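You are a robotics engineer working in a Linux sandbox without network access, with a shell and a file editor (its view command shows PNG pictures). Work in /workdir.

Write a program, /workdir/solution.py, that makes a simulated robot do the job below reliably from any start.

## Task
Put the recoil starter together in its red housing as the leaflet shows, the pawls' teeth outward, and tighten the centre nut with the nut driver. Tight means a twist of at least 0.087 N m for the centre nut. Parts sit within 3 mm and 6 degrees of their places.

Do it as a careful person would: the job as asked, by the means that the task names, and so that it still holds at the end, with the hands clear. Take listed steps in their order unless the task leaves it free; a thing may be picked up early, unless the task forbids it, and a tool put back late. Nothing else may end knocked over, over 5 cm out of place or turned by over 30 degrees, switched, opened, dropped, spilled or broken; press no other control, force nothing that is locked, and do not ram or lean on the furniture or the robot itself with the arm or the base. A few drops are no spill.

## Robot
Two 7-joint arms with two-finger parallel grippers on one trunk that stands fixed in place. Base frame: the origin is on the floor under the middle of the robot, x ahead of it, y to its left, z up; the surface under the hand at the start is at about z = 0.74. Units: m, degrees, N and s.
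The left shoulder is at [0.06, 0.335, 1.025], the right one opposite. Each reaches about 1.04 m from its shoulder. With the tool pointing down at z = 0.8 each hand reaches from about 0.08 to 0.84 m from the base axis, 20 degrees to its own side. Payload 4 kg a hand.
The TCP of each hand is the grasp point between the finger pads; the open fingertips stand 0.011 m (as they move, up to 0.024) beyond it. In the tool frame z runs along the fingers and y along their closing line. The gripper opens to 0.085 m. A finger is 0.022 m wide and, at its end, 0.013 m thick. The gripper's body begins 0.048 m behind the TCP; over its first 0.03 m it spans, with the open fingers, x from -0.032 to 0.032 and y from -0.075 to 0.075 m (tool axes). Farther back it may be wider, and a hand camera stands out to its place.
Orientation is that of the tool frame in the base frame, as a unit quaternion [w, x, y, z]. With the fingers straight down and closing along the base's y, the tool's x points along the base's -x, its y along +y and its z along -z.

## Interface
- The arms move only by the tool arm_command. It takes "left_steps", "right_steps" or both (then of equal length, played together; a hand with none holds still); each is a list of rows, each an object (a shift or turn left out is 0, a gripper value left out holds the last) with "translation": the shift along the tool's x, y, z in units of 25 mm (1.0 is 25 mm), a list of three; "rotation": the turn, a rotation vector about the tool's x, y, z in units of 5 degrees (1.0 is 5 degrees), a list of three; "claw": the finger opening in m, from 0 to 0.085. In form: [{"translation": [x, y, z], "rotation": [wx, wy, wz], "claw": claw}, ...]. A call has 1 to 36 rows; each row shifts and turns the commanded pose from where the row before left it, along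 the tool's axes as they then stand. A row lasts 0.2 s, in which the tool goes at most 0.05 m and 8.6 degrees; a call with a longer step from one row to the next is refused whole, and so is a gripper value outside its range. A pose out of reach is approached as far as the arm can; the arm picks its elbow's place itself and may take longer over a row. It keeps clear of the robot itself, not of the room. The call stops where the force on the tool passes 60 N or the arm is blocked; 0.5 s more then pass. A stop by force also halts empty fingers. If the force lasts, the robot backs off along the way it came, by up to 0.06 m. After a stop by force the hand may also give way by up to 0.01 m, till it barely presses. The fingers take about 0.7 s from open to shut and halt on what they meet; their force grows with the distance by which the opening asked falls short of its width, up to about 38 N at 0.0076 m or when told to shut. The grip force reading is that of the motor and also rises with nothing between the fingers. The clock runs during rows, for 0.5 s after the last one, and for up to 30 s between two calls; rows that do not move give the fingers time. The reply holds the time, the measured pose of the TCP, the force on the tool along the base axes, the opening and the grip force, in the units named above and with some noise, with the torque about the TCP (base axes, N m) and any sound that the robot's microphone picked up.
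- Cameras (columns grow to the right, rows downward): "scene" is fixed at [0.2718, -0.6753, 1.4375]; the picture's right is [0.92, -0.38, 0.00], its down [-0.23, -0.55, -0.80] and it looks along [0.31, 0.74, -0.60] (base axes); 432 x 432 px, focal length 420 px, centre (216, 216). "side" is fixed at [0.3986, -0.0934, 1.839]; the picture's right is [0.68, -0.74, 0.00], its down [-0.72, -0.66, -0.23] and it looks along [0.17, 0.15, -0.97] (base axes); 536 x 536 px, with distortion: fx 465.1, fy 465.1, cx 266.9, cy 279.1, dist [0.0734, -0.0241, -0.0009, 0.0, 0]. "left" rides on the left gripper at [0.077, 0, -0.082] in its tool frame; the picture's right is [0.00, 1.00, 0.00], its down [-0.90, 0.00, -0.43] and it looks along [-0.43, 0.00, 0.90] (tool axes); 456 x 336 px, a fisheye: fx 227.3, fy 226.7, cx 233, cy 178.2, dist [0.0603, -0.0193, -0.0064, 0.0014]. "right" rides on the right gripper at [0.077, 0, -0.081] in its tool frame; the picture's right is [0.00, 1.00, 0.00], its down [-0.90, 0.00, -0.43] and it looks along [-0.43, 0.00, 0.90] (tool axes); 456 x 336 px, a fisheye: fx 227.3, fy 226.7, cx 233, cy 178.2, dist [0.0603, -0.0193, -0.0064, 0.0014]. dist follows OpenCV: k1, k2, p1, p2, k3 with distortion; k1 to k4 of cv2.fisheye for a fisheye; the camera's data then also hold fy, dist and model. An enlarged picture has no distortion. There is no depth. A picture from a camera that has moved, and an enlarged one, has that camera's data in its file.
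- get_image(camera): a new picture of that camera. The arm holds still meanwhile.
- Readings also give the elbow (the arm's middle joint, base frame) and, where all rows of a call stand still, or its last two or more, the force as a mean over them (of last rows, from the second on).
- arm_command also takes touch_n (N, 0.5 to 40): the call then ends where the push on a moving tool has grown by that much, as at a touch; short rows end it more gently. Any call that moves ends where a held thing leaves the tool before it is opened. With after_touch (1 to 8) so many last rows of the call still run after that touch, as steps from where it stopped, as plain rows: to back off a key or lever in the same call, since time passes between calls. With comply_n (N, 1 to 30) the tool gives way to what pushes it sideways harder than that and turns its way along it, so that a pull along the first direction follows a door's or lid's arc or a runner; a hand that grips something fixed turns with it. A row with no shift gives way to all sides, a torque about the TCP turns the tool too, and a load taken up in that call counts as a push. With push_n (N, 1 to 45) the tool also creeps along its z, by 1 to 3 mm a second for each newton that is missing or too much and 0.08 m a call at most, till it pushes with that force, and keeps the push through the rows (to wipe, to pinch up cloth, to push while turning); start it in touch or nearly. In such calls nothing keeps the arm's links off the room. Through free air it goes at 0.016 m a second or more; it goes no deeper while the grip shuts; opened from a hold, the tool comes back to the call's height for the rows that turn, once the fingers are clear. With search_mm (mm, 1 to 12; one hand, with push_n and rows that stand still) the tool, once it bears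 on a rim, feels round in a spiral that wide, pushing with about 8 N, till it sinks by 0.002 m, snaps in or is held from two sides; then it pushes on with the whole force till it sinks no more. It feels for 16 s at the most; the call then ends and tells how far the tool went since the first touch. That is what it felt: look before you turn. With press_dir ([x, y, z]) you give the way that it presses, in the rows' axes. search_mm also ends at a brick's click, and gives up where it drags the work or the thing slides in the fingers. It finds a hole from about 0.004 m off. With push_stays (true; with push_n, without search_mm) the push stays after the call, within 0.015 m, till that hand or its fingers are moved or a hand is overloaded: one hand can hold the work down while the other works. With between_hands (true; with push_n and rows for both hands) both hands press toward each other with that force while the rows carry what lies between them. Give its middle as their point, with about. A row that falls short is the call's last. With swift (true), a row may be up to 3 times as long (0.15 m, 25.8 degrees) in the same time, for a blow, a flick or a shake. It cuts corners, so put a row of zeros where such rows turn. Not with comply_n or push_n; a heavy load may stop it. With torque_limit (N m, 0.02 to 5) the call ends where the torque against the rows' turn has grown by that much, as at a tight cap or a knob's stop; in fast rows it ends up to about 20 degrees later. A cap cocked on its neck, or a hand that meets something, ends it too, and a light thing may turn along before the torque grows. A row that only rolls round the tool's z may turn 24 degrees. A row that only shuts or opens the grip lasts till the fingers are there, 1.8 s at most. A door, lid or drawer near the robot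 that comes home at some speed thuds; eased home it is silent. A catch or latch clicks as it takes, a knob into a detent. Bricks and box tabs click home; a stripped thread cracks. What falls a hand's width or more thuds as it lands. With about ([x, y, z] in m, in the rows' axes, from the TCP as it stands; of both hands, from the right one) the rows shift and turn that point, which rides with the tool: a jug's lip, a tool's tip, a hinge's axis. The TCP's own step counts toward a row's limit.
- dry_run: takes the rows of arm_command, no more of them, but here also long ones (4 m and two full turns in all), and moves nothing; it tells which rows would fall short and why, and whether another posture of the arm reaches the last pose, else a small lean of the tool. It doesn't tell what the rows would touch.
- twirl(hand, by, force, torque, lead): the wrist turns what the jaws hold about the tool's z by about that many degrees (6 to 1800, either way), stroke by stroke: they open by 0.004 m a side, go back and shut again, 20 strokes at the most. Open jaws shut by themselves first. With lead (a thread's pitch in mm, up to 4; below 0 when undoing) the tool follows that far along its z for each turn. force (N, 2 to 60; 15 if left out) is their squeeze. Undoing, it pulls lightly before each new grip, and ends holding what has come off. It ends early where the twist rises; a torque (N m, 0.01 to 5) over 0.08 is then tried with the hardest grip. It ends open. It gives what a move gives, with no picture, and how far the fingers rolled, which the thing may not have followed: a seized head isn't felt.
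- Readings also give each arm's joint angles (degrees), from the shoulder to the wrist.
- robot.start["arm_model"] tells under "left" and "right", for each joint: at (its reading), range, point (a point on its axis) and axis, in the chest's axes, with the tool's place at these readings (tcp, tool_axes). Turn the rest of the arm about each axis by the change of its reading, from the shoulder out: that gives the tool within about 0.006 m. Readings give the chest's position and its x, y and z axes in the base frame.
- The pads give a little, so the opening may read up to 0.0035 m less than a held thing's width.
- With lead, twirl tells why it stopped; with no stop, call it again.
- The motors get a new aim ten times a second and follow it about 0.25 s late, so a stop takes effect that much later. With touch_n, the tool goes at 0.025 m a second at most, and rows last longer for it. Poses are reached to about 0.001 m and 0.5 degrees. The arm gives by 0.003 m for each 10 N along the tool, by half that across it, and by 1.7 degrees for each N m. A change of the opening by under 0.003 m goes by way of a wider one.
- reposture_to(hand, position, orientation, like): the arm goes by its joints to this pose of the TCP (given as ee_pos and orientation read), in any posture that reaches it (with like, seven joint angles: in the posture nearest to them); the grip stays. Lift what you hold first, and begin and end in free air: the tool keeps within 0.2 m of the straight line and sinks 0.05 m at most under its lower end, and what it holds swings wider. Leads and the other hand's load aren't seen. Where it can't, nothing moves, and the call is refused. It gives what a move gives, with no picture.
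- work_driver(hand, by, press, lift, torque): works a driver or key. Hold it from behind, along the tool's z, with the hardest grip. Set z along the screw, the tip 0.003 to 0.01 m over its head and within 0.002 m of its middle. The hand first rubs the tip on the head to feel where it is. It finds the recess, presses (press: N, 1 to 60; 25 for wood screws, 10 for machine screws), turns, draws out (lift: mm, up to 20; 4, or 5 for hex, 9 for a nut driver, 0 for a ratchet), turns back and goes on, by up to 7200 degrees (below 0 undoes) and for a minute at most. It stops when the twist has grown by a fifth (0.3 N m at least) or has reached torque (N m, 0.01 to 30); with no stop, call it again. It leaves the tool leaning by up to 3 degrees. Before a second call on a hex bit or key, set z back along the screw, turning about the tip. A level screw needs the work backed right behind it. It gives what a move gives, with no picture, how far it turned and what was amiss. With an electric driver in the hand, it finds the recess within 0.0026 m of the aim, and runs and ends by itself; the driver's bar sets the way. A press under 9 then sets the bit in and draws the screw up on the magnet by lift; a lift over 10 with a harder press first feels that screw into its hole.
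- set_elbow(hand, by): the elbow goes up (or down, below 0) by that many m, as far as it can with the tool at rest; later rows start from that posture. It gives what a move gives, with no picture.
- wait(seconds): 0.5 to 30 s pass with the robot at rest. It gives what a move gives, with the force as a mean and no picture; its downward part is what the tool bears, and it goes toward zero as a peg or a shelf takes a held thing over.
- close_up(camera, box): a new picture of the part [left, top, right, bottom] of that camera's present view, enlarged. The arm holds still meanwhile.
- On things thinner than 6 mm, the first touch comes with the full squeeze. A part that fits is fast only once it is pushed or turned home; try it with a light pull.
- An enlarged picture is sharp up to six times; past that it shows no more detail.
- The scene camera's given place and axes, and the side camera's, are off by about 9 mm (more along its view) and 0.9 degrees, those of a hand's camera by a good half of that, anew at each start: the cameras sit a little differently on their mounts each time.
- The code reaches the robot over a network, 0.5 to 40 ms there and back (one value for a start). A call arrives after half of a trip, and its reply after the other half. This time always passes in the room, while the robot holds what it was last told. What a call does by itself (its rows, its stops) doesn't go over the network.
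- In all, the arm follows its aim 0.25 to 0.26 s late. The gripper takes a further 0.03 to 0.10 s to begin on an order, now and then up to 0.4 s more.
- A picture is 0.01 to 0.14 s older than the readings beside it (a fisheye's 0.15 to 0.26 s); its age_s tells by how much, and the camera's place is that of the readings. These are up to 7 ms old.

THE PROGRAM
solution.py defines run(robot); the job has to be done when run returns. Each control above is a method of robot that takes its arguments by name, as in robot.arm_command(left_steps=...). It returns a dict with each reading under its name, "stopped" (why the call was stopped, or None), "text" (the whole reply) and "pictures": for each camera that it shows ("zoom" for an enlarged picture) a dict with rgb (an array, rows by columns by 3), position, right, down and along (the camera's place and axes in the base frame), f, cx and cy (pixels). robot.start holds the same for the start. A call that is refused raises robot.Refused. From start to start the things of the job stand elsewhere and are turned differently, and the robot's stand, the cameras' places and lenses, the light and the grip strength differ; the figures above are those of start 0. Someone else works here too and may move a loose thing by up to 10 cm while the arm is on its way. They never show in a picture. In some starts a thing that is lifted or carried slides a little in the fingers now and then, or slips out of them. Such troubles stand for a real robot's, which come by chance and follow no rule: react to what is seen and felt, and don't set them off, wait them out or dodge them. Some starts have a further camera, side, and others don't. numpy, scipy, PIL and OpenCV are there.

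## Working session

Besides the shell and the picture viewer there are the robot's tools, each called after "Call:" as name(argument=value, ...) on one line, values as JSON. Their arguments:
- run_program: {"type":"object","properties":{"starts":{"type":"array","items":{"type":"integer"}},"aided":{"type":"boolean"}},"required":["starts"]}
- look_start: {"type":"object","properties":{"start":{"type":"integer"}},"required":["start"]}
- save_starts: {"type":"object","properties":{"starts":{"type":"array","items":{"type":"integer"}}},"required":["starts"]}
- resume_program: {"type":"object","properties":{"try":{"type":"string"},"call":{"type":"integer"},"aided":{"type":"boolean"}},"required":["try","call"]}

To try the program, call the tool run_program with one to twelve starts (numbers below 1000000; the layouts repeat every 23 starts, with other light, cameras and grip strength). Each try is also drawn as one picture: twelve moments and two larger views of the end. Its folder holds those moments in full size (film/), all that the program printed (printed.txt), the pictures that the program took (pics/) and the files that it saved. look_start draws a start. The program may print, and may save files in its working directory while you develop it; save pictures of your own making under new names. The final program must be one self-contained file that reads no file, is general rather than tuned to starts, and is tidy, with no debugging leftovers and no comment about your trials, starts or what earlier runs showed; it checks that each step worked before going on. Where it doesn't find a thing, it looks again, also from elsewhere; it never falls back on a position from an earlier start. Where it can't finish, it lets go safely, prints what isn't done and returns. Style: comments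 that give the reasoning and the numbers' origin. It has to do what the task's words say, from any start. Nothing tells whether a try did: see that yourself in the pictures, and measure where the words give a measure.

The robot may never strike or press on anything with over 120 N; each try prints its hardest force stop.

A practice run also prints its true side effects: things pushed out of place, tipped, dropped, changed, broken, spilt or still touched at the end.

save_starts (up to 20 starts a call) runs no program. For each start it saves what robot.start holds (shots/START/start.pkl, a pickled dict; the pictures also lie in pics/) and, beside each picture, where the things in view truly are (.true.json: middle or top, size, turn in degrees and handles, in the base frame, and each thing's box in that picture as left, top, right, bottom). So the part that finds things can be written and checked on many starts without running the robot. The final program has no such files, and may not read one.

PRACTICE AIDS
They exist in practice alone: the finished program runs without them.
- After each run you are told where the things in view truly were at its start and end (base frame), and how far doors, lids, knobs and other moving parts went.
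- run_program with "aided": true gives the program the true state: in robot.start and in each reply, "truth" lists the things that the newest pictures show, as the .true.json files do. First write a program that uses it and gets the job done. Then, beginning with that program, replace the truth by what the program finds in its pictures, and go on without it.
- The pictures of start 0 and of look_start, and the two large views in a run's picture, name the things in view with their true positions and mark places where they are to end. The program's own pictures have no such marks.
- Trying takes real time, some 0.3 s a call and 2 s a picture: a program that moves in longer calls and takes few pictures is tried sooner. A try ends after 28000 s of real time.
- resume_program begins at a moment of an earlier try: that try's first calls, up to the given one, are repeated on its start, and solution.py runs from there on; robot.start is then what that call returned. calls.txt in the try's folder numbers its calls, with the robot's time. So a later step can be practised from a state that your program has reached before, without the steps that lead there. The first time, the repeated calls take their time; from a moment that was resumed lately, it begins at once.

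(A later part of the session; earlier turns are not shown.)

```bash
cd /workdir; cat src/e_bench.py src/f_plan.py
```

```text
# ------------------------------------------------------------------------------------------------- bench

CLEAR = 0.55    # the agreement at which a part is believed even in an odd place or attitude
LEANING = 8     # degrees by which a part must be tilted to count as leaning on something


class Thing:
    def __init__(self, shape, pose):
        self.shape, self.pose = shape, pose
        self.measured = False       # seen from close by, and not disturbed since
        self.seated = False

    @property
    def centre(self):
        return self.shape.centre(self.pose)

    @property
    def bottom(self):
        return self.shape.lowest(self.pose)

    @property
    def rest(self):
        return min(self.shape.rests, key=lambda rest: angle(self.pose[:3, :3] @ rest.down, -Z))

    @property
    def tilt(self):
        return angle(self.pose[:3, :3] @ self.rest.down, -Z)

    def skin(self):
        return apply(self.pose, self.shape.skin)

    def distance(self, P):
        return self.shape.distance(apply(inv(self.pose), P))


class Bench:
    """What is known of the table and the things on it."""

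    def __init__(self, housing_pose):
        self.housing = Thing(HOUSING, housing_pose)
        self.table = housing_pose[2, 3]
        self.things = [self.housing]

    def on_post(self, height):
        return apply(self.housing.pose, Z * height * MM)

    def near(self, point, radius, ignore=None):
        return [thing for thing in self.things
                if thing is not ignore and flat_distance(thing.centre, point) < radius + thing.shape.radius]

    def support(self, point, ignore=None):
        """The height of the topmost thing under a point, and that thing (None for the table)."""
        plumb = np.array([*point[:2], self.table]) + np.outer(np.arange(0.1, 0, -0.25 * MM), Z)
        tops = [(plumb[thing.distance(plumb) < 1e-6, 2].max(initial=0), thing) for thing in self.near(point, 0, ignore)]
        return max([(self.table, None), *tops], key=lambda top: top[0])

    def room(self, thing):
        """How far a thing is from touching a neighbour, as far as it comes near one; below 0 where they cut."""
        skin = thing.skin()
        return min((min(other.distance(skin).min(), thing.distance(other.skin()).min())
                    for other in self.near(thing.centre, thing.shape.radius, thing)), default=0.0)

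    def is_clear(self, tool, boxes, gap, ignore=None):
        """Whether the gripper's boxes stay above everything, with a gap to every side."""
        corners = apply(tool, box_corners(boxes))
        lows = corners[:, 2].reshape(-1, 8).min(1)
        shifts = gap * np.array([X, -X, Y, -Y])[:, None]
        for thing in self.near(tool[:3, 3], 0.2, ignore):
            skin = thing.skin()
            exposed = boxes[lows < skin[:, 2].max()]
            if len(exposed):
                skin = skin[(skin[:, 2] > lows.min()) & (np.abs(apply(inv(tool), skin)[:, :2]) < 0.12).all(1)]
                skin = skin[box_distance(apply(inv(tool), skin), exposed) < gap]
                if (thing.distance(corners + shifts).min() < 0
                        or (box_distance(apply(inv(tool), skin + shifts), exposed) < 0).any()):
                    return False
        return lows.min() > self.table

    def free_spots(self, thing):
        """Flat places on the table or the holder with room for a thing and for fingers all round it."""
        post = self.on_post(0)
        grid = post + np.array(list(itertools.product(np.arange(-0.11, 0.2, 0.01), np.arange(-0.45, 0.5, 0.01), [0])))
        edges = np.vstack([other.skin() for other in self.things if other is not thing])
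        room = cKDTree(edges[:, :2]).query(grid[:, :2])[0]
        for spot in grid[(room > thing.shape.radius + 25 * MM) & (grid[:, 0] > post[0] - 0.13 + thing.shape.radius)]:
            floor, support = self.support(spot, thing)
            if support is None or support.shape is HOLDER:
                yield np.array([*spot[:2], floor])

    def blockers(self, point, ignore=None):
        """What may hide the edges of a part that lies at a point."""
        return [(thing.shape, thing.pose) for thing in self.near(point, 0.04, ignore)
                if thing.shape not in (HOLDER, LEAFLET)]

    def identify(self, shape, views, guess, reach, lost):
        """Looks for a part near a guess in a pair of close views. Returns (agreement, thing)."""
        blockers, floor = self.blockers(guess), self.support(guess)[0]

        def likeliest(leaning):
            tolerance = max(0.7 * MM, 0.05 * shape.radius * leaning)
            step = min(12, math.degrees(3.4 * tolerance / shape.radius))
            poses = [shape.resting(R, guess, floor) for R in shape.attitudes(step, leaning)]
            results = locate(shape, poses, views, reach, tolerance, 10 if leaning else 3, blockers)
            return max(results, key=lambda result: result[0] * (shape.lowest(result[1]) > self.table - 4 * MM))

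        score, T = likeliest(False)
        if 0.2 < score < 0.7 or self.room(Thing(shape, T)) < -2 * MM:      # it may lean on something
            other_score, other = likeliest(True)
            log('  leaning?', round(score, 2), round(other_score, 2), round(Thing(shape, other).tilt), shape.centre(other))
            if other_score > max(score + 0.04, CLEAR):
                score, T = other_score, other
        if shape is CASSETTE:       # its outline is the same either way up
            up, down = sorted((T, turned(T, turn(T[:3, 0], 180), shape.centre(T))), key=lambda T: -T[2, 2])
            log('  coils', agreement(COILS, up, views, blockers))
            T = up if agreement(COILS, up, views, blockers) > 0.35 else down
        thing = self.settle(Thing(shape, T), views, blockers)
        sound = thing.bottom > self.table - 3 * MM and self.room(thing) > -4 * MM
        return score * (sound and self.is_plausible(thing, lost and score > CLEAR)), thing

    def settle(self, thing, views, blockers):
        """Two views give the height only to a millimetre or two, so a flat part takes it from what bears it."""
        shape, floor = thing.shape, self.support(thing.centre)[0]
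        if thing.tilt < LEANING and abs(thing.bottom - floor) < 5 * MM:
            sight = np.mean([view.eye for view in views], axis=0) - thing.centre
            point = thing.centre + sight / sight[2] * (floor - thing.bottom)
            R = swing(thing.pose[:3, :3] @ thing.rest.down, -Z) @ thing.pose[:3, :3]
            flat = Thing(shape, fit(shape, shape.resting(R, point, floor), views, LYING, blockers=blockers))
            if (agreement(shape, flat.pose, views, blockers) > 0.8 * agreement(shape, thing.pose, views, blockers)
                    and self.room(flat) > -2 * MM):
                return flat
        return thing

    def land(self, shape, T, eye):
        """Slides a sighted pose along the line of sight till its middle is over something that can bear it."""
        centre = shape.centre(T)
        for height in self.table + np.arange(66, -1, -2) * MM:
            point = centre + (eye - centre) / (eye[2] - centre[2]) * (height - shape.lowest(T))
            floor = self.support(point)[0]
            if floor > height - 1.5 * MM:
                return Thing(shape, shape.resting(T[:3, :3], point, min(floor, height + 2 * MM)))

    def is_plausible(self, thing, lost):
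        """Rules out the leaflet's drawings, the housing's screws, and the hubs and holes of other parts.

        A lost part may have fallen anywhere, so it may also hang on the post or lie on something small."""
        shape, support = thing.shape, self.support(thing.centre)[1]
        if thing.centre[0] < self.housing.centre[0] - 0.16:        # the table's edge lies 0.17 before the post
            return False
        if shape is not PAWL and any(flat_distance(thing.centre, screw) < 3.5 * MM
                                     for screw in apply(self.housing.pose, SCREWS)):
            return False
        if support and (support.shape is LEAFLET or not lost and (support.shape is DRIVER or support.shape.radius < shape.radius)):
            return False
        return all(flat_distance(thing.centre, other.centre) > max(6 * MM, shape.radius / 2)
                   for other in self.things if other.shape is shape or not (lost or other.shape is HOLDER))

    def sightings(self, shape, views, count, lost):
        """So many things of this shape that the views may show, the likeliest first."""
        found = []
        for merit, T, view in sorted(self.spots(shape, views, lost), key=lambda spot: -spot[0])[:400]:
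            thing = self.land(shape, T, view.eye)
            if (all(flat_distance(thing.centre, other.centre) > shape.radius for other in found)
                    and self.is_plausible(thing, lost) and (lost or self.room(thing) > -4 * MM)):
                thing.merit = merit
                found.append(thing)
                if len(found) == count:
                    break
        return found

    def spots(self, shape, views, leaning):
        tolerance = float(np.clip(0.06 * shape.radius, 0.8 * MM, 4 * MM))
        step = min(15, math.degrees(3 * tolerance / shape.radius))
        rotations = shape.attitudes(step)
        if leaning and shape.height < 0.6 * shape.radius:        # the flat discs look quite different then
            rotations += shape.attitudes(2 * step, leaning)
        around = np.round(regular(1.5 * min(shape.radius, 0.04) / tolerance, 32)).astype(int)
        for view in views:
            if shape is PAWL and is_warm(view.rgb).sum() < 50:
                continue
            known = [view.edges(thing.shape, thing.pose)[1:] for thing in self.things]
            known = [np.vstack(part) for part in zip(*known)]
            poses = [shape.resting(R, view.target, self.table + 6 * MM) for R in rotations]
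            maps, shifts = search(shape, poses, view, view.radius, tolerance)
            best = maps.max(0)
            peaks = np.argwhere((best >= cv2.dilate(best, np.ones((9, 9), np.uint8))) & (best > 0.3))
            for peak in sorted(peaks, key=lambda peak: -best[tuple(peak)])[:8 if shape.radius > 0.025 else 80]:
                k = maps[:, peak[0], peak[1]].argmax()
                T = shifted(poses[k], shifts[tuple(peak)])
                # Long straight edges fit a shape just as well a little farther on; a real part does not.
                beside = maps[k][tuple(np.clip(peak + around, 0, len(best) - 1).T)].max()
                if shape is not PAWL or is_warm(lookup(view.rgb, view.project(PAWL.centre(T))[None, None]))[0, 0]:
                    yield novelty(shape, T, view, known, tolerance) + standout(shape, T, view) - 0.4 * max(beside, 0), T, view

    def confirm(self, thing, tiles):
        """Enters a large thing if the tiles round it bear it out. The nearly square holder is tried all four ways."""
        shape, tiles = thing.shape, [view for view in tiles if flat_distance(view.target, thing.centre) < 0.22]
        yaws = (0, 90, 180, 270) if shape is HOLDER else (0,)
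        poses = [refine(shape, turned(thing.pose, turn(Z, yaw), thing.centre), tiles, 20 * MM, 5) for yaw in yaws if tiles]
        scores = [agreement(shape, pose, tiles) * len(tiles) for pose in poses]
        log('confirm', shape.name, np.round(scores, 2))
        if max(scores, default=0) < 0.7:
            return None
        thing.pose = poses[int(np.argmax(scores))]
        self.things.append(thing)
        return thing

    def add_leaflet(self, views):
        """Finds the leaflet, which stands behind the housing and faces the robot, by its lower edge."""
        if any(thing.shape is LEAFLET for thing in self.things):
            return
        foot = self.on_post(0) + 0.3 * X
        poses = [frame(turn(Z, yaw) @ turn(Y, -LEAFLET_SLOPE), foot) for yaw in range(-30, 31, 2)]
        searches = [search(LEAFLET, poses, view, 0.2, 4 * MM) for view in views]
        total = sum(maps for maps, _ in searches)
        k, i, j = np.unravel_index(total.argmax(), total.shape)
        if total[k, i, j] > 1:      # it shows in three or four views, with about 0.7 in each
            self.things.append(Thing(LEAFLET, shifted(poses[k], searches[0][1][i, j])))


# ---------------------------------------------------------------------------------------------- planning

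TRAVEL_HEIGHT = (STUD_TOP + 15) * MM    # above the table, for the lowest point of a hand and its load
RELEASE_PLAY = 2.5 * MM                 # how far each finger opens to let go


class Grip:
    """A way for a hand to take a thing, and to let it go elsewhere."""

    def __init__(self, hand, thing, width, tool, hold, drop, play, down=-Z):
        self.hand, self.thing, self.width = hand, thing, width
        self.down = down        # the thing's own direction that is to point down as it is let go
        self.tool = tool        # the tool's pose as it takes the thing
        self.hold = hold        # the thing's pose in the tool frame
        self.drop = drop        # how far the thing falls when it is let go, because the hand can go no lower
        self.play = play        # between the thing and each open finger
        self.goal = None        # where the thing is to end
        self.fitting = False    # whether that is its seat

    def holds(self):
        return self.hand.opening > max(self.width - 5 * MM, 1.5 * MM)


def can_work(bench, hand, tool):
    """Whether a hand reaches a pose and the travelling height above it."""
    above = shifted(tool, Z * (bench.table + TRAVEL_HEIGHT + 35 * MM - tool[2, 3]))
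    return hand.reaches(tool) and hand.reaches(above)


def placings(bench, thing, pinch, down, sunk, tilts, leans):
    """Where the pads can sit on a thing: (cost, tool, hold, drop), with the cost roughly in millimetres.

    The thing is to be set down with its own direction down pointing down, sunk into a pocket by so much.
    The tool tilts about its closing line and leans across it."""
    axis = thing.pose[:3, :3] @ pinch.axis
    if abs(axis[2]) > (0.65 if thing.tilt > LEANING else 0.3) or pinch.ledge and down[2] > -0.9:
        return
    closing, own_middle = unit(axis * (1, 1, 0)), pinch.patch.mean(0)
    middle = apply(thing.pose, own_middle)
    beside = max(bench.support(middle + k * closing * (pinch.width / 2 + 4 * MM), thing)[0] for k in (1, -1))
    floor = min(beside, thing.bottom)
    # The hand follows the slope of a leaning part. Else the pads square the part up as they close.
    slope = swing(closing, axis) if thing.tilt > LEANING else np.eye(3)
    gap = min(0.8 * MM, 0.12 * thing.shape.height)      # under the fingertips; thin parts leave less to spare
    pads = box_corners(gripper_boxes(pinch.width, 4 * MM)[[0, 1, 4, 5]])
    tip = tip_length(pinch.width)
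    # The patch's middle lies u along the pads' width and v behind their ends.
    u, v = np.meshgrid(np.arange(-8, 9, 2) * MM, np.arange(-2, 12, 0.2) * MM, indexing='ij')
    spots = np.dstack([u, 0 * u, tip - v])
    for sign, tilt in itertools.product((1, -1), tilts):
        square = turn(Z, heading(sign * closing) - 90) @ DOWN @ turn(Y, tilt)
        held = square.T @ swing(axis, closing) @ thing.pose[:3, :3]       # the pads square the thing up
        up = -held @ down
        if angle(up, -Z) > (62 if thing.shape.radius > 0.025 else 56):      # else the wrist's housing meets the table
            continue
        patch = (pinch.patch - own_middle) @ held.T
        depth = np.minimum(11 * MM - np.abs(u[..., None] + patch[:, 0]), v[..., None] - patch[:, 2])
        bite = np.clip(depth / (2 * MM), 0, 1).mean(2)
        underside = ((thing.shape.skin - own_middle) @ held.T @ up).min() + spots @ up
        drop = np.maximum(0, underside + max(sunk, pinch.ledge) + gap - (pads @ up).min())
        cost = (10 * (1 - bite) + (1.2 * drop + 0.25 * np.abs(u) + 0.05 * v) / MM
                + 0.05 * abs(tilt) + 0.002 * (tilt ** 2 + angle(up, -Z) ** 2) + 0.1 * angle(closing, axis))
        for lean in leans:
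            R = turn(np.cross(closing, Z), lean) @ slope @ square
            allowed = ((middle[2] + (pads @ R[2]).min() - spots @ R[2] > floor + gap) & (bite > 0.2)
                       & (drop <= (0 if pinch.ledge else 4 * MM)))
            costs = np.where(allowed, cost + 0.4 * abs(lean), np.inf)
            for i, j in enumerate(costs.argmin(1)):
                if allowed[i, j]:
                    yield (costs[i, j], frame(R, middle - R @ spots[i, j]),
                           frame(held, spots[i, j] - held @ own_middle), drop[i, j])


def grips(bench, hands, thing, ways, *manner):
    """The grips for some (pinch, down) ways in which a hand touches nothing else, the best first."""
    options = []
    for pinch, down in ways:
        for cost, tool, hold, drop in placings(bench, thing, pinch, down, *manner):
            for rank, hand in enumerate(hands):
                if np.linalg.norm(tool[:3, 3] - WRIST_TO_TCP * tool[:3, 2] - hand.shoulder) < ARM_REACH:
                    handicap = cost + rank + 0.005 * abs(hand.roll(tool) - 60)
                    options += [(handicap + extra, Grip(hand, thing, pinch.width, tool, hold, drop, play, down))
                                for extra, play in ((0, 4 * MM), (3, 2 * MM))]
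    for _, grip in sorted(options, key=lambda option: option[0])[:4000]:
        if (can_work(bench, grip.hand, grip.tool)
                and box_distance(apply(grip.hold, thing.shape.skin), gripper_boxes(grip.width + 2 * MM)).min() > 0
                and bench.is_clear(grip.tool, gripper_boxes(grip.width, grip.play), 0.75 * grip.play, thing)):
            yield grip


def choose_goal(bench, grip, goals, lifts=(0.0,), twist=0):
    """Gives a grip the goal that needs the least lift, and a roll nearest to twist. Tells whether there is one."""
    hand, boxes = grip.hand, gripper_boxes(grip.width, RELEASE_PLAY)
    tools = [tool for tool in (goal @ inv(grip.hold) for goal in goals) if can_work(bench, hand, tool)]
    tools.sort(key=lambda tool: abs(abs(hand.roll(tool) - hand.roll(grip.tool)) - twist))
    for lift, tool in itertools.product(lifts, tools):
        if bench.is_clear(shifted(tool, Z * (grip.drop + lift)), boxes, 1.5 * MM, grip.thing):
            grip.goal, grip.drop = tool @ grip.hold, grip.drop + lift
            return True
    return False


def plan_fitting(bench, hands, thing, goals):
    """A grip that brings an upright part to one of its seats, or None."""
    shape = thing.shape
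    tilts = [0] if shape in (NUT, PAWL) else [0, 8, -8, 16, -16, 24, -24]
    # The stud meets the palm before the two lowest parts are home, so they slide the last bit down the post.
    lifts = np.arange(18 if shape in (CASSETTE, BLUE_WASHER) else 1) * MM
    ways = [(pinch, -Z) for pinch in shape.pinches if not pinch.rough]
    options = grips(bench, hands, thing, ways, POCKET_DEPTH * MM * (shape is PAWL), tilts, [0])
    for grip in itertools.islice(options, 300):
        if choose_goal(bench, grip, goals, lifts):
            grip.fitting = True
            return grip
    return None


def choose_spot(bench, hands, grip, twist, spots=None):
    """Gives a grip a goal on a free spot, from where one of the hands can later fit the thing."""
    thing = grip.thing

    def strain(hand, point):        # with the fingers straight down, a hand reaches 0.70 from its shoulder
        return max(0.0, flat_distance(hand.shoulder, point) - 0.67)

    def awkwardness(spot):
        fitting = min(strain(hand, spot) + 3 * strain(hand, bench.on_post(0)) for hand in hands)
        return flat_distance(spot, thing.centre) + 20 * (fitting + strain(grip.hand, spot))

    for spot in sorted(bench.free_spots(thing) if spots is None else spots, key=awkwardness)[:40:8]:
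        goals = [thing.shape.resting(turn(Z, yaw) @ swing(grip.down, -Z), spot, spot[2]) for yaw in range(0, 360, 20)]
        if choose_goal(bench, grip, goals, twist=twist):
            return True
    return False


def plan_move(bench, hands, thing, flip):
    """A grip that sets a thing down on a free spot, as it lies or turned onto its next side; or None."""
    rest = thing.rest
    ways = [(pinch, rest.down) for pinch in thing.shape.pinches]
    if flip:        # it is turned about the fingers' closing line
        whole = angle(rest.down, rest.onto)
        ways = [(pinch, turn(axis, whole - rest.short) @ rest.down) for pinch, _ in ways for axis in (pinch.axis, -pinch.axis)
                if angle(turn(axis, whole) @ rest.down, rest.onto) < 10]
    spots = list(bench.free_spots(thing))
    tilts = range(-56, 57, 7 if flip else 14)
    for grip in itertools.islice(grips(bench, hands, thing, ways, 0, tilts, [0, 6, -6, 12, -12]), 60):
        if choose_spot(bench, hands, grip, 0 if flip else 40, spots):       # its yaw may have been the hindrance
            return grip
    return None
```

```bash
cd /workdir; sed -n 1,270p src/g_job.py
```

```text
# --------------------------------------------------------------------------------------- moving and finding

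# The agreement that confirms a part. True ones gave from 0.52 (the nut on its side) to 0.96.
CONFIRMED = {NUT: 0.48, PAWL: 0.6, SPRING: 0.58}
CONFIRMED_OTHERWISE = 0.62


class Workshop:
    """Both hands at the bench: getting about, and finding and measuring things."""

    def __init__(self, robot):
        self.link = Link(robot)
        self.hands = [Hand(self.link, 'right'), Hand(self.link, 'left')]       # the one over the table comes first
        self.bench = None
        self.wide_views, self.tiles = [], []

    # ---- getting about

    def parking(self, hand):
        point = np.array([0.42, hand.sign * 0.5, 1.05])
        return frame(hand.orientation(point, 40), point)

    def raised(self, hand, tool):
        """A pose lifted, if need be, till the hand and its load clear everything on the table."""
        if self.bench is None:
            return tool
        points = box_corners(gripper_boxes(0.02))
        if hand.grip:
            points = np.vstack([points, apply(hand.grip.hold, hand.grip.thing.shape.skin)])
        return shifted(tool, Z * max(0.0, self.bench.table + TRAVEL_HEIGHT - apply(tool, points)[:, 2].min()))

    def park(self, hand):
        hand.move(self.raised(hand, hand.aim), self.parking(hand))

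    def straighten(self, hand):
        """Brings an arm back into its usual posture. It starts high up, as the tool may sink by 5 cm on the way."""
        above = self.raised(hand, hand.aim)
        hand.follow(hand.path(hand.aim, above) + [shifted(above, 0.025 * k * (Z - hand.outward(above[:3, 3]))) for k in (1, 2, 3)])
        hand.unwind(self.parking(hand))

    def travel(self, hand, tool, **options):
        """Up, across and down to a pose, once the other hand is out of the way."""
        if hand is not self.hands[0]:
            self.park(self.hands[0])
            self.hands.reverse()
        hand.move(self.raised(hand, hand.aim), self.raised(hand, tool), tool, **options)

    def hand_for(self, point):
        if flat_distance(self.hands[0].shoulder, point) < 0.66:
            return self.hands[0]
        return min(self.hands, key=lambda hand: flat_distance(hand.shoulder, point))

    def go_and_look(self, hand, point, radius, distance, roll, **manner):
        tool = hand.viewpoint(point, distance, roll, **manner)
        if tool is None:
            raise Trouble('a place is out of the cameras\' reach')
        self.travel(hand, tool, opening=0.085, still=STILL_ROWS)
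        return hand.look(point, radius)

    # ---- the housing and the cameras

    def find_housing(self):
        """Roughly the middle of the housing's floor: that of the largest red patch."""
        floor = 0.74 + SLOT_HEIGHT
        for x, y in ((0.55, 0.05), (0.55, -0.2), (0.55, 0.3), (0.7, 0.05)):
            point = np.array([x, y, floor])
            view = self.go_and_look(self.hand_for(point), point, None, 0.4, 40)
            red = cv2.morphologyEx(is_red(view.rgb).astype(np.uint8), cv2.MORPH_CLOSE, np.ones((5, 5), np.uint8))
            for blob in blobs(red)[:1]:
                middle = view.on_level(pixels(blob), floor + 10 * MM).mean(0)
                if blob.sum() / view.scale(middle) ** 2 > 0.008:        # of its 0.021 square metres
                    return middle - 10 * MM * Z
        raise Trouble('the housing is not in sight')

    def calibrate(self):
        middle, sightings = self.find_housing(), []
        for hand in list(self.hands):
            seen = 0
            # Four good views, rolled and leaning differently, fix a camera's place to about 0.3 mm.
            for roll, lean, distance in ((20, 0, 0.26), (110, 25, 0.25), (200, 0, 0.25), (110, 0, 0.3),
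                                         (60, 20, 0.26), (160, 20, 0.26), (20, 20, 0.3), (70, 0, 0.24)):
                view = self.go_and_look(hand, middle, 0.085, distance, roll, lean=lean, slant=20)
                slots = slot_pixels(view, middle)
                if slots:
                    sightings.append((hand, view, *slots))
                    middle, seen = slots[2], seen + 1
                if seen == 4:
                    break
            else:
                raise Trouble(f'the {hand.side} camera does not show the housing\'s slots')
        middle, slot_heading, miss = calibrate(sightings)
        if miss > 0.8:
            raise Trouble('the cameras do not agree on the housing')
        views = [view for _, view, *_ in sightings]
        poses = [level(middle - SLOT_HEIGHT * Z, slot_heading - 10 + 20 * k) for k in range(18)]
        self.bench = Bench(max(poses, key=lambda T: agreement(HOUSING, T, views, tolerance=0.8 * MM)))

    # ---- the loose things

    def photograph(self, middle, lean):
        """Adds the views from one station: a wide one, and three enlarged tiles from front to back."""
        hand = next(hand for hand in self.hands if (hand.side == 'left') == (middle[1] > 0.08))
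        roll = 90 - hand.sign * heading(hand.outward(middle))       # the picture's long side then lies along x
        view = self.go_and_look(hand, middle, None, 0.4, roll, slant=10, lean=lean)
        fingertip = apply(hand.pose, (11 * MM, 0.0425, tip_length(0.085)))
        view.rgb, view.radius = view.rgb[:int(view.project(fingertip)[1]) - 4], 0.3       # the fingers are cut off
        self.wide_views.append(view)
        for ahead in (-0.175, 0, 0.175):
            self.tiles.append(hand.look(middle + ahead * X, 0.105))
            self.tiles[-1].radius = 0.115

    def survey(self, lean):
        """Photographs the whole table anew, strip by strip."""
        self.wide_views, self.tiles = [], []
        for y in sorted(np.arange(-0.37, 0.54, 0.18), key=lambda y: -self.hands[0].sign * y):
            self.photograph(np.array([self.bench.on_post(0)[0] + 0.04, y, self.bench.table]), lean)

    def close_pair(self, point, radius, roll, distance=0.24):
        hand = self.hand_for(point)
        return [self.go_and_look(hand, point, radius, distance, roll, aside=aside) for aside in (-14, 14)]

    def inspect(self, shape, guess, reach, lost):
        """Measures a part near a guess and enters it on the bench. None if it is not there."""
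        needed = CONFIRMED.get(shape, CONFIRMED_OTHERWISE)
        for roll in (15, 110):
            views = self.close_pair(guess, shape.radius + reach, roll)
            score, thing = self.bench.identify(shape, views, guess, reach, lost)
            log('inspect', shape.name, round(score, 2), thing.centre, shape.rests.index(thing.rest), round(thing.tilt), seen(self, shape), keep_look(self, shape, views, guess, reach, lost))
            if score > needed:
                thing.measured = True
                self.bench.things.append(thing)
                return thing
            if score < 0.7 * needed:        # else glare or a wall may have spoilt this side's view
                break
        return None

    def inspect_driver(self, driver):
        """Measures the driver near where it is thought to lie and enters it on the bench. None if it is not there."""
        guess, yaw = driver.centre, heading(driver.pose[:3, 2])

        def lying(yaw, pitch=0):
            R = turn(Z, yaw) @ turn(Y, pitch) @ swing(DRIVER.rests[0].down, -Z)
            return DRIVER.resting(R, guess, self.bench.table)

        views = self.close_pair(guess, DRIVER.radius + 20 * MM, 15, distance=0.3)
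        pose = refine(DRIVER, lying(yaw), views, 20 * MM, 16)
        score = agreement(DRIVER, pose, views)
        log('inspect driver', round(score, 2), DRIVER.centre(pose), heading(pose[:3, 2]), seen(self, DRIVER))
        if 0.15 < score < 0.6:      # one end may lie on something, which views from across it show best
            hand = self.hand_for(guess)
            roll = (hand.sign * (yaw - heading(hand.outward(guess))) - 15) % 180 + 15
            views = self.close_pair(guess, DRIVER.radius + 30 * MM, roll, distance=0.3)
            poses = [lying(yaw + a, pitch) for a in range(-12, 13, 3) for pitch in range(-40, 41, 5)]
            other_score, other = max(locate(DRIVER, poses, views, 30 * MM, 2.5 * MM, 5), key=lambda result: result[0])
            log('  leaning?', round(other_score, 2), DRIVER.centre(other), other[:3, 2], keep_look(self, DRIVER, views, guess, yaw, True))
            if other_score > score + 0.04:
                score, pose = other_score, other
        if score < 0.45:
            return None
        driver.pose, driver.measured = pose, True
        self.bench.things.append(driver)
        return driver

    def pick_out(self, shape, former, lost):
        """Finds one more thing of a shape in the latest survey, and enters it on the bench."""
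        bench = self.bench
        for thing in bench.sightings(shape, self.wide_views if shape.radius > 0.025 else self.tiles, 10, lost):
            if shape is DRIVER and lost:
                thing = self.inspect_driver(thing)
            elif shape in (HOLDER, DRIVER):     # too large for one close view, but plain enough in the tiles
                thing = bench.confirm(thing, self.tiles)
            elif same := [t for t in former if t.shape is shape and t.measured and flat_distance(t.centre, thing.centre) < 4 * MM]:
                thing = Thing(shape, same[0].pose)
                bench.things.append(thing)
            else:
                thing = self.inspect(shape, thing.centre, (20 if lost else 12) * MM, lost)
            if thing:
                return thing
        return None

    def take_stock(self, lost=None, leans=(0, 15)):
        """Finds all that is not yet fitted. What is missing is sought again with the cameras leaning."""
        bench = self.bench
        former, bench.things = bench.things, [thing for thing in bench.things if thing is bench.housing or thing.seated]
        # The large things go first, as their edges and holes look like the small ones.
        missing = [HOLDER, REEL, PLATE, CASSETTE, DRIVER, BLUE_WASHER, STEEL_WASHER, PAWL, PAWL, SPRING, NUT]
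        for thing in bench.things[1:]:
            missing.remove(thing.shape)
        for lean in leans:
            if missing:
                self.survey(lean)
                keep_survey(self)
                bench.add_leaflet(self.wide_views)
                missing = [shape for shape in missing if not self.pick_out(shape, former, shape is lost or lean != leans[0])]
        log('stock', stock_report(self))
        return True

    def loose(self, shape):
        return [thing for thing in self.bench.things if thing.shape is shape and not thing.seated]

    def find(self, shape):
        """A loose thing of this shape, measured."""
        for leans in ((0, 15), (25, 8)):
            if not self.loose(shape):
                self.take_stock(shape, leans)
        if not self.loose(shape):
            raise GiveUp(f'the {shape.name} is nowhere to be seen')
        return self.measure(self.loose(shape)[0])

    def measure(self, thing):
        """The thing, seen from close by. If it has gone, others may have been moved too, so all is surveyed anew."""
        if thing.measured:
            return thing
        self.bench.things.remove(thing)
        found = self.inspect_driver(thing) if thing.shape is DRIVER else self.inspect(thing.shape, thing.centre, 25 * MM, True)
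        if not found:
            self.take_stock(thing.shape)
            raise Trouble(f'the {thing.shape.name} was not where it was thought to be')
        return found


# ------------------------------------------------------------------------------------------------ assembly

# The leaflet's order, with the height of each part's underside above the table (mm).
STACK = [(CASSETTE, 16), (BLUE_WASHER, 28), (REEL, 33), (PAWL, 57), (PAWL, 57), (SPRING, 63), (PLATE, 75),
         (STEEL_WASHER, 87)]
# Where a part is tried next if it catches. The closest fit, the pawl's, leaves 0.9 mm to each side.
FEELING = np.vstack([np.zeros((2, 2)), regular(0.9, 4), regular(1.8, 8)]) * MM
THREAD, NUT_DEPTH = 1 * MM, 7 * MM      # the pitch of M6, and how far down the stud the nut meets the washer
FINGER_TIGHT = 0.04                     # N m, under half of the final twist: the tightening is left to the driver
REEL_PLAY = 1.0                         # degrees that the hand turns before the reel follows
SQUEEZE = 11 * MM       # asking for this much less than a part's width gives the full grip, with 3 mm to spare


class Assembly(Workshop):
    """Picking, moving and fitting the parts."""

    def seated(self, shape):
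        return [thing for thing in self.bench.things if thing.shape is shape and thing.seated]

    def seats(self, shape, height):
        """The poses in which a part may end."""
        if shape is PAWL:
            reel = self.seated(REEL)[0]
            pockets = [reel.pose @ level((0, 0, 0), yaw) @ level((POCKET_X * MM, 0, REEL.height - POCKET_DEPTH * MM))
                       for yaw in (0, 180)]
            return [T for T in pockets if all(flat_distance(T[:3, 3], pawl.centre) > 0.02 for pawl in self.seated(PAWL))]
        # The reel's block lies along the board; it is set a little ahead, as the nut will drag it round.
        yaws = (92, 272) if shape is REEL else range(0, 360, 10)
        return [self.bench.housing.pose @ level(Z * height * MM, yaw) for yaw in yaws]

    # ---- one part in one hand

    def descend(self, hand, point, heights, shape):
        """Lowers the open fingers round a part in steps, each of which corrects the backlash of the one before."""
        closing = hand.aim[:3, 1]
        up = (Z - closing[2] * closing) / (1 - closing[2] ** 2)      # along the pads' faces, if the hand leans
        hand.nudge(point + heights[0] * up - hand.pose[:3, 3], shift=20 * MM)
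        for height in (*heights[1:], 0):
            if hand.nudge(point + height * up - hand.pose[:3, 3], touch=4):
                if hand.pose[2, 3] - point[2] > 2 * MM:
                    raise Trouble(f'a finger met something beside the {shape.name}')
                hand.nudge(0.5 * MM * Z)
                return

    def pick(self, grip):
        hand, thing, shape = grip.hand, grip.thing, grip.thing.shape
        opening = grip.width + 2 * grip.play
        # From 45 mm up the camera still sees past the fingers, and shows whether the thing has been moved.
        self.travel(hand, shifted(grip.tool, 45 * MM * Z), opening=opening, still=STILL_ROWS)
```

```bash
cd /workdir; sed -n 270,520p src/g_job.py
```

```text
        self.travel(hand, shifted(grip.tool, 45 * MM * Z), opening=opening, still=STILL_ROWS)
        view = hand.look(thing.centre, shape.radius + 6 * MM)
        blockers = [(Fingers(opening), hand.pose), *self.bench.blockers(thing.centre, thing)]
        pose = fit(shape, thing.pose, [view], [MM, MM, *LYING[2:5], 2], MM, blockers)
        score = agreement(shape, pose, [view], blockers)
        log('hover', shape.name, round(score, 2), (shape.centre(pose) - thing.centre) * 1000)
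        thing.measured = False
        if score < 0.6 * CONFIRMED.get(shape, CONFIRMED_OTHERWISE):
            raise Trouble(f'the {shape.name} is no longer where it was')
        target = grip.tool[:3, 3] + shape.centre(pose) - thing.centre
        thing.pose = pose
        self.descend(hand, target, [np.ptp(thing.skin()[:, 2]) + 8 * MM, 5 * MM], shape)
        # The pads centre and square the thing; along their faces it stays where it lay.
        error = (target - hand.pose[:3, 3]) @ hand.pose[:3, :3]
        grip.hold = shifted(grip.hold, error * (1, 0, 1))
        hand.set_opening(grip.width - SQUEEZE)
        log('grip', shape.name, error * 1000, round((hand.opening - grip.width) * 1000, 1))
        if not grip.holds() or hand.opening > grip.width + 2 * MM:
            hand.set_opening(opening)
            raise Trouble(f'the fingers did not close on the {shape.name} as planned')
        hand.grip = grip
        self.bench.things.remove(thing)

    def bring(self, grip, height):
        """Holds the part some height over its goal, after a look at how it now sits in the fingers."""
        hand, shape = grip.hand, grip.thing.shape
        above = shifted(grip.goal, height * Z)
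        self.travel(hand, above @ inv(grip.hold), still=STILL_ROWS)
        expected = hand.pose @ grip.hold
        view = hand.look(shape.centre(expected), shape.radius + 8 * MM)
        blockers = [(Fingers(grip.width), hand.pose)]
        # A part may slide along the pads or swing about the closing line, but hardly moves otherwise.
        axes, slack = hand.pose[:3, :3], [0.7 * MM, 0.3 * MM, 1.5 * MM, 1, 5, 2]
        starts = [shifted(turned(expected, turn(axes[:, 1], a), shape.centre(expected)), -slide * MM * Z)
                  for slide in (0, 2.5, -2.5, 5, 7.5) for a in (0, 12, -12)]
        score, pose = best_fit(shape, starts, [view], 0.65, slack, 1.5 * MM, blockers, axes)
        change = inv(hand.pose) @ pose
        log('inhand', shape.name, round(score, 2), (shape.centre(change) - shape.centre(grip.hold)) * 1000,
            rotvec(change[:3, :3] @ grip.hold[:3, :3].T), shape.centre(pose), seen(self, shape))
        if score < 0.3:
            raise Trouble(f'the {shape.name} has shifted in the fingers')
        grip.hold = change
        hand.move(above @ inv(grip.hold))

    def height_left(self, grip):
        """How far the held part still is above its goal."""
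        return (grip.hand.pose @ grip.hold)[2, 3] - grip.goal[2, 3]

    def lower(self, grip, height, touch, aside=(0, 0)):
        """Takes the held part to some height over its goal. Tells whether it touched on the way."""
        hand = grip.hand
        return hand.nudge(grip.goal[:3, 3] + (*aside, height) - (hand.pose @ grip.hold)[:3, 3], touch)

    def let_go(self, hand):
        """Opens the fingers a little and draws the hand straight up. The part is entered where it was left."""
        grip, hand.grip = hand.grip, None
        grip.thing.pose = hand.pose @ grip.hold
        self.bench.things.append(grip.thing)
        hand.set_opening(grip.width + 2 * RELEASE_PLAY)
        hand.move(self.raised(hand, shifted(hand.aim, 20 * MM * Z)))

    def set_down(self, grip):
        if not self.lower(grip, grip.drop, touch=3):
            self.lower(grip, grip.drop - MM, touch=3)
        grip.hand.nudge(0.5 * MM * Z)
        self.let_go(grip.hand)

    def relocate(self, thing, flip):
        """Sets a part down on a free spot, turned onto its next side or not. Tells whether it could."""
        grip = plan_move(self.bench, self.hands, thing, flip)
        if grip is None:
            return False
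        log('relocate', thing.shape.name, flip, grip.hand.side, grip.goal[:3, 3])
        self.pick(grip)
        self.bring(grip, 15 * MM)
        self.set_down(grip)
        return True

    def insert(self, grip):
        """Lowers the held part over the stud and the post, or into its pocket. Where it catches, it feels round."""
        shape, seat = grip.thing.shape, grip.goal[2, 3]
        if shape is PAWL:
            mouths = [POCKET_DEPTH * MM]
        else:
            mouths = [self.bench.on_post(top)[2] - seat for top in (STUD_TOP, POST_TOP)]
        self.bring(grip, mouths[0] + 8 * MM)
        # Each step corrects the backlash that the one before has shown.
        heights = [mouth + above * MM for mouth in mouths for above in (4, 1.5) if mouth + above * MM > grip.drop]
        for aside in FEELING:
            for height in [*heights, grip.drop]:
                if self.lower(grip, height, 6, aside):
                    break
            left = self.height_left(grip)
            log('insert', shape.name, aside * 1e3, round(left * 1000, 1), round(grip.drop * 1000, 1), grip.hand.force,
                (grip.hand.pose @ grip.hold)[:2, 3] * 1000 - grip.goal[:2, 3] * 1000)
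            if left < grip.drop + 2.5 * MM:
                return
            heights = [left + 2.5 * MM, left + 1.5 * MM] + [height for height in heights if height < left - 3 * MM]
        raise Trouble(f'the {shape.name} does not go in')

    def check_seat(self, thing, goal):
        """Looks at a part in its seat from two sides."""
        shape = thing.shape
        views = self.close_pair(shape.centre(goal), shape.radius + 8 * MM, 15)
        blockers = [(other.shape, other.pose) for other in self.bench.near(goal[:3, 3], 0.02, thing)]
        pose = fit(shape, goal, views, [1.5 * MM, 1.5 * MM, 3 * MM, 3, 3, 5], 2 * MM, blockers)
        score = agreement(shape, pose, views, blockers)
        miss, tilt = pose[:3, 3] - goal[:3, 3], angle(pose[:3, 2], Z)
        log('seat', shape.name, round(score, 2), miss * 1000, round(tilt, 1), round(heading(pose[:3, 0]) - heading(goal[:3, 0]), 1), seen(self, shape))
        if score > 0.5 and np.abs(miss).max() < 2.5 * MM and tilt < 5:
            thing.seated, thing.pose = True, level([*pose[:2, 3], goal[2, 3]], heading(pose[:3, 0]))
        return thing.seated

    # ---- the nut

    def twirl(self, hand, turns, **options):
        """Turns the nut down with the fingers. Returns the turns made, and whether the twist ended them."""
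        reply = self.link.call('twirl', hand=hand.side, by=360 * turns, force=10, lead=THREAD / MM, **options)
        log('twirl', round(turns, 2), tail(reply), (hand.pose[:3, 3] - self.bench.on_post(STUD_TOP)) * 1e3)
        hand.aim = hand.pose
        return reply.get('fingers rolled', 0) / 360, bool(reply['stopped'])

    def look_at_nut(self, nut):
        """Measures how the nut is turned, and (to about 0.7 mm) how far down the stud it is."""
        top = self.bench.on_post(STUD_TOP)
        views = self.close_pair(top - 2 * MM * Z, 14 * MM, 15)
        starts = [level(top - depth * MM * Z, yaw) for depth in (8, 6.5, 5, 3.5, 2) for yaw in range(0, 60, 15)]
        score, pose = best_fit(NUT, starts, views, 1, [0.5 * MM, 0.5 * MM, MM, 0.03, 0.03, 10])
        log('nut', round(score, 2), (pose[:3, 3] - top) * 1e3, heading(pose[:3, 0]), seen(self, NUT))
        nut.seated = score > 0.45
        if not nut.seated:
            raise Trouble('the nut is not on the stud')
        nut.pose = level([*top[:2], pose[2, 3]], heading(pose[:3, 0]))
        return top[2] - pose[2, 3]

    def start_nut(self, grip):
        """Starts the held nut on the stud's thread."""
        self.lower(grip, -4 * MM, touch=2)
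        self.twirl(grip.hand, 2)
        self.let_go(grip.hand)
        grip.hand.ease_wrist()
        grip.thing.seated = True

    def run_nut_down(self):
        """Takes the started nut by its flats and turns it on. Tells whether it is then finger-tight."""
        if not self.seated(NUT):
            return self.advance(NUT, STUD_TOP)
        nut = self.seated(NUT)[0]
        turns = (NUT_DEPTH - self.look_at_nut(nut)) / THREAD + 1.6      # the stack gives by nearly a turn
        hand = self.hand_for(nut.centre)
        point = nut.pose[:3, 3] + (tip_length(0.01) + MM) * Z
        tools = [frame(nut.pose[:3, :3] @ turn(Z, 60 * k) @ DOWN, point) for k in range(6)]
        self.travel(hand, shifted(min(tools, key=lambda T: abs(hand.roll(T) - 170)), 12 * MM * Z), opening=0.02)
        self.descend(hand, point, [5 * MM, 2 * MM], NUT)
        snug = False
        while turns > 0.1 and not snug:
            made, stopped = self.twirl(hand, min(turns, 2.5), torque=FINGER_TIGHT)
            turns, snug = turns - max(made, 0.2), stopped and made < 0.1        # a stop counts once it repeats
        hand.nudge(20 * MM * Z, shift=ROW_SHIFT)
        hand.ease_wrist()
        return self.look_at_nut(nut) > NUT_DEPTH - 0.7 * MM and snug

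    # ---- the reel

    def true_up_reel(self, offset, tolerance):
        """Tells whether the reel stands at an offset from its place. If not, it is turned there by its block."""
        reel = self.seated(REEL)[0]
        views = self.close_pair(reel.centre, 0.075, 15)
        blockers = [(other.shape, other.pose) for other in self.bench.near(reel.centre, 0, reel)]
        reel.pose = refine(REEL, reel.pose, views, 3 * MM, 14, blockers)
        error = wrap(heading(reel.pose[:3, 0]) - heading(self.bench.housing.pose[:3, 1]) - offset, 180)
        log('reel', round(agreement(REEL, reel.pose, views, blockers), 2), round(error + offset, 1), seen(self, REEL))
        if abs(error) < tolerance:
            return True
        # The pads take the last 11 mm of the block, which leaves them 3 mm clear of the guide plate.
        hand, width = self.hand_for(reel.centre), REEL.pinches[0].width
        tools = [reel.pose @ level(Z * (18 * MM + tip_length(width)), yaw) @ frame(DOWN, X * side * 39.5 * MM)
                 for yaw in (0, 180) for side in (1, -1)]
        tool = min(filter(hand.reaches, tools), key=lambda T: abs(hand.roll(T) - 100))
        self.travel(hand, shifted(tool, 30 * MM * Z), opening=width + 10 * MM)
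        self.descend(hand, tool[:3, 3], [15 * MM, 4 * MM], REEL)
        hand.set_opening(width - 4 * MM)
        arc = np.linspace(0, -error - math.copysign(REEL_PLAY, error), 2 + int(abs(error) / 2))[1:]
        hand.move(*(turned(hand.aim, turn(Z, a), self.bench.on_post(0)) for a in arc), touch=12)
        hand.set_opening(width + 10 * MM)
        return False

    # ---- the order of work

    def in_the_way(self, part):
        """Loose things that lie in the housing or on a part."""
        return [thing for thing in self.bench.things if thing.shape.pinches and not thing.seated and thing is not part
                and (flat_distance(thing.centre, self.bench.on_post(0)) < 0.08
                     or self.bench.support(thing.centre, thing)[1] is part)]

    def advance(self, shape, height):
        """Takes the next step toward fitting a part: clears the way, stands it upright, or fits it."""
        part = self.find(shape)
        for thing in self.in_the_way(part)[:1] or ([part] if part.rest.onto is not None or part.tilt > LEANING else []):
            thing = self.measure(thing)
            if not (thing.rest.onto is not None and self.relocate(thing, True) or self.relocate(thing, False)):
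                raise Trouble(f'the fingers find no room round the {thing.shape.name}')
            return
        grip = plan_fitting(self.bench, self.hands, part, self.seats(shape, height))
        if grip is None:
            if not self.relocate(part, False):
                raise Trouble(f'the fingers find no room round the {shape.name}')
            return
        self.pick(grip)
        self.insert(grip)
        if shape is NUT:
            self.start_nut(grip)
        else:
            self.let_go(grip.hand)
            if not self.check_seat(part, grip.goal):
                raise Trouble(f'the {shape.name} is not in its seat')

    def fit_part(self, shape, height, count):
        """Works toward having count parts of a shape in their seats, and tells whether they are."""
        if len(self.seated(shape)) < count:
            self.advance(shape, height)
        return len(self.seated(shape)) >= count

    def put_aside(self, grip):
        """Gets rid of a held part after a failure, on the nearest free spot."""
        hand, shape = grip.hand, grip.thing.shape
        hand.move(self.raised(hand, shifted(hand.aim, 5 * MM * Z)))
        if not choose_spot(self.bench, [hand], grip, 0):
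            raise GiveUp(f'there is no place to put the {shape.name} down')
        self.travel(hand, shifted(grip.goal, 20 * MM * Z) @ inv(grip.hold))
        self.set_down(grip)

    def note_loss(self, grip):
        """Enters a part that has left the fingers under the place where it did, unless it fell into its seat."""
        hand, thing = grip.hand, grip.thing
        hand.grip, pose = None, hand.pose @ grip.hold
        hand.move(self.raised(hand, shifted(hand.aim, 5 * MM * Z)))
        centre = thing.shape.centre(pose)
        thing.pose = thing.shape.resting(pose[:3, :3], centre, self.bench.support(centre)[0])
        self.bench.things.append(thing)
        if grip.fitting and flat_distance(pose[:3, 3], grip.goal[:3, 3]) < 15 * MM:
            if thing.shape is NUT:
                thing.seated = True         # the next look at the stud settles it
            else:
                self.check_seat(thing, grip.goal)
```

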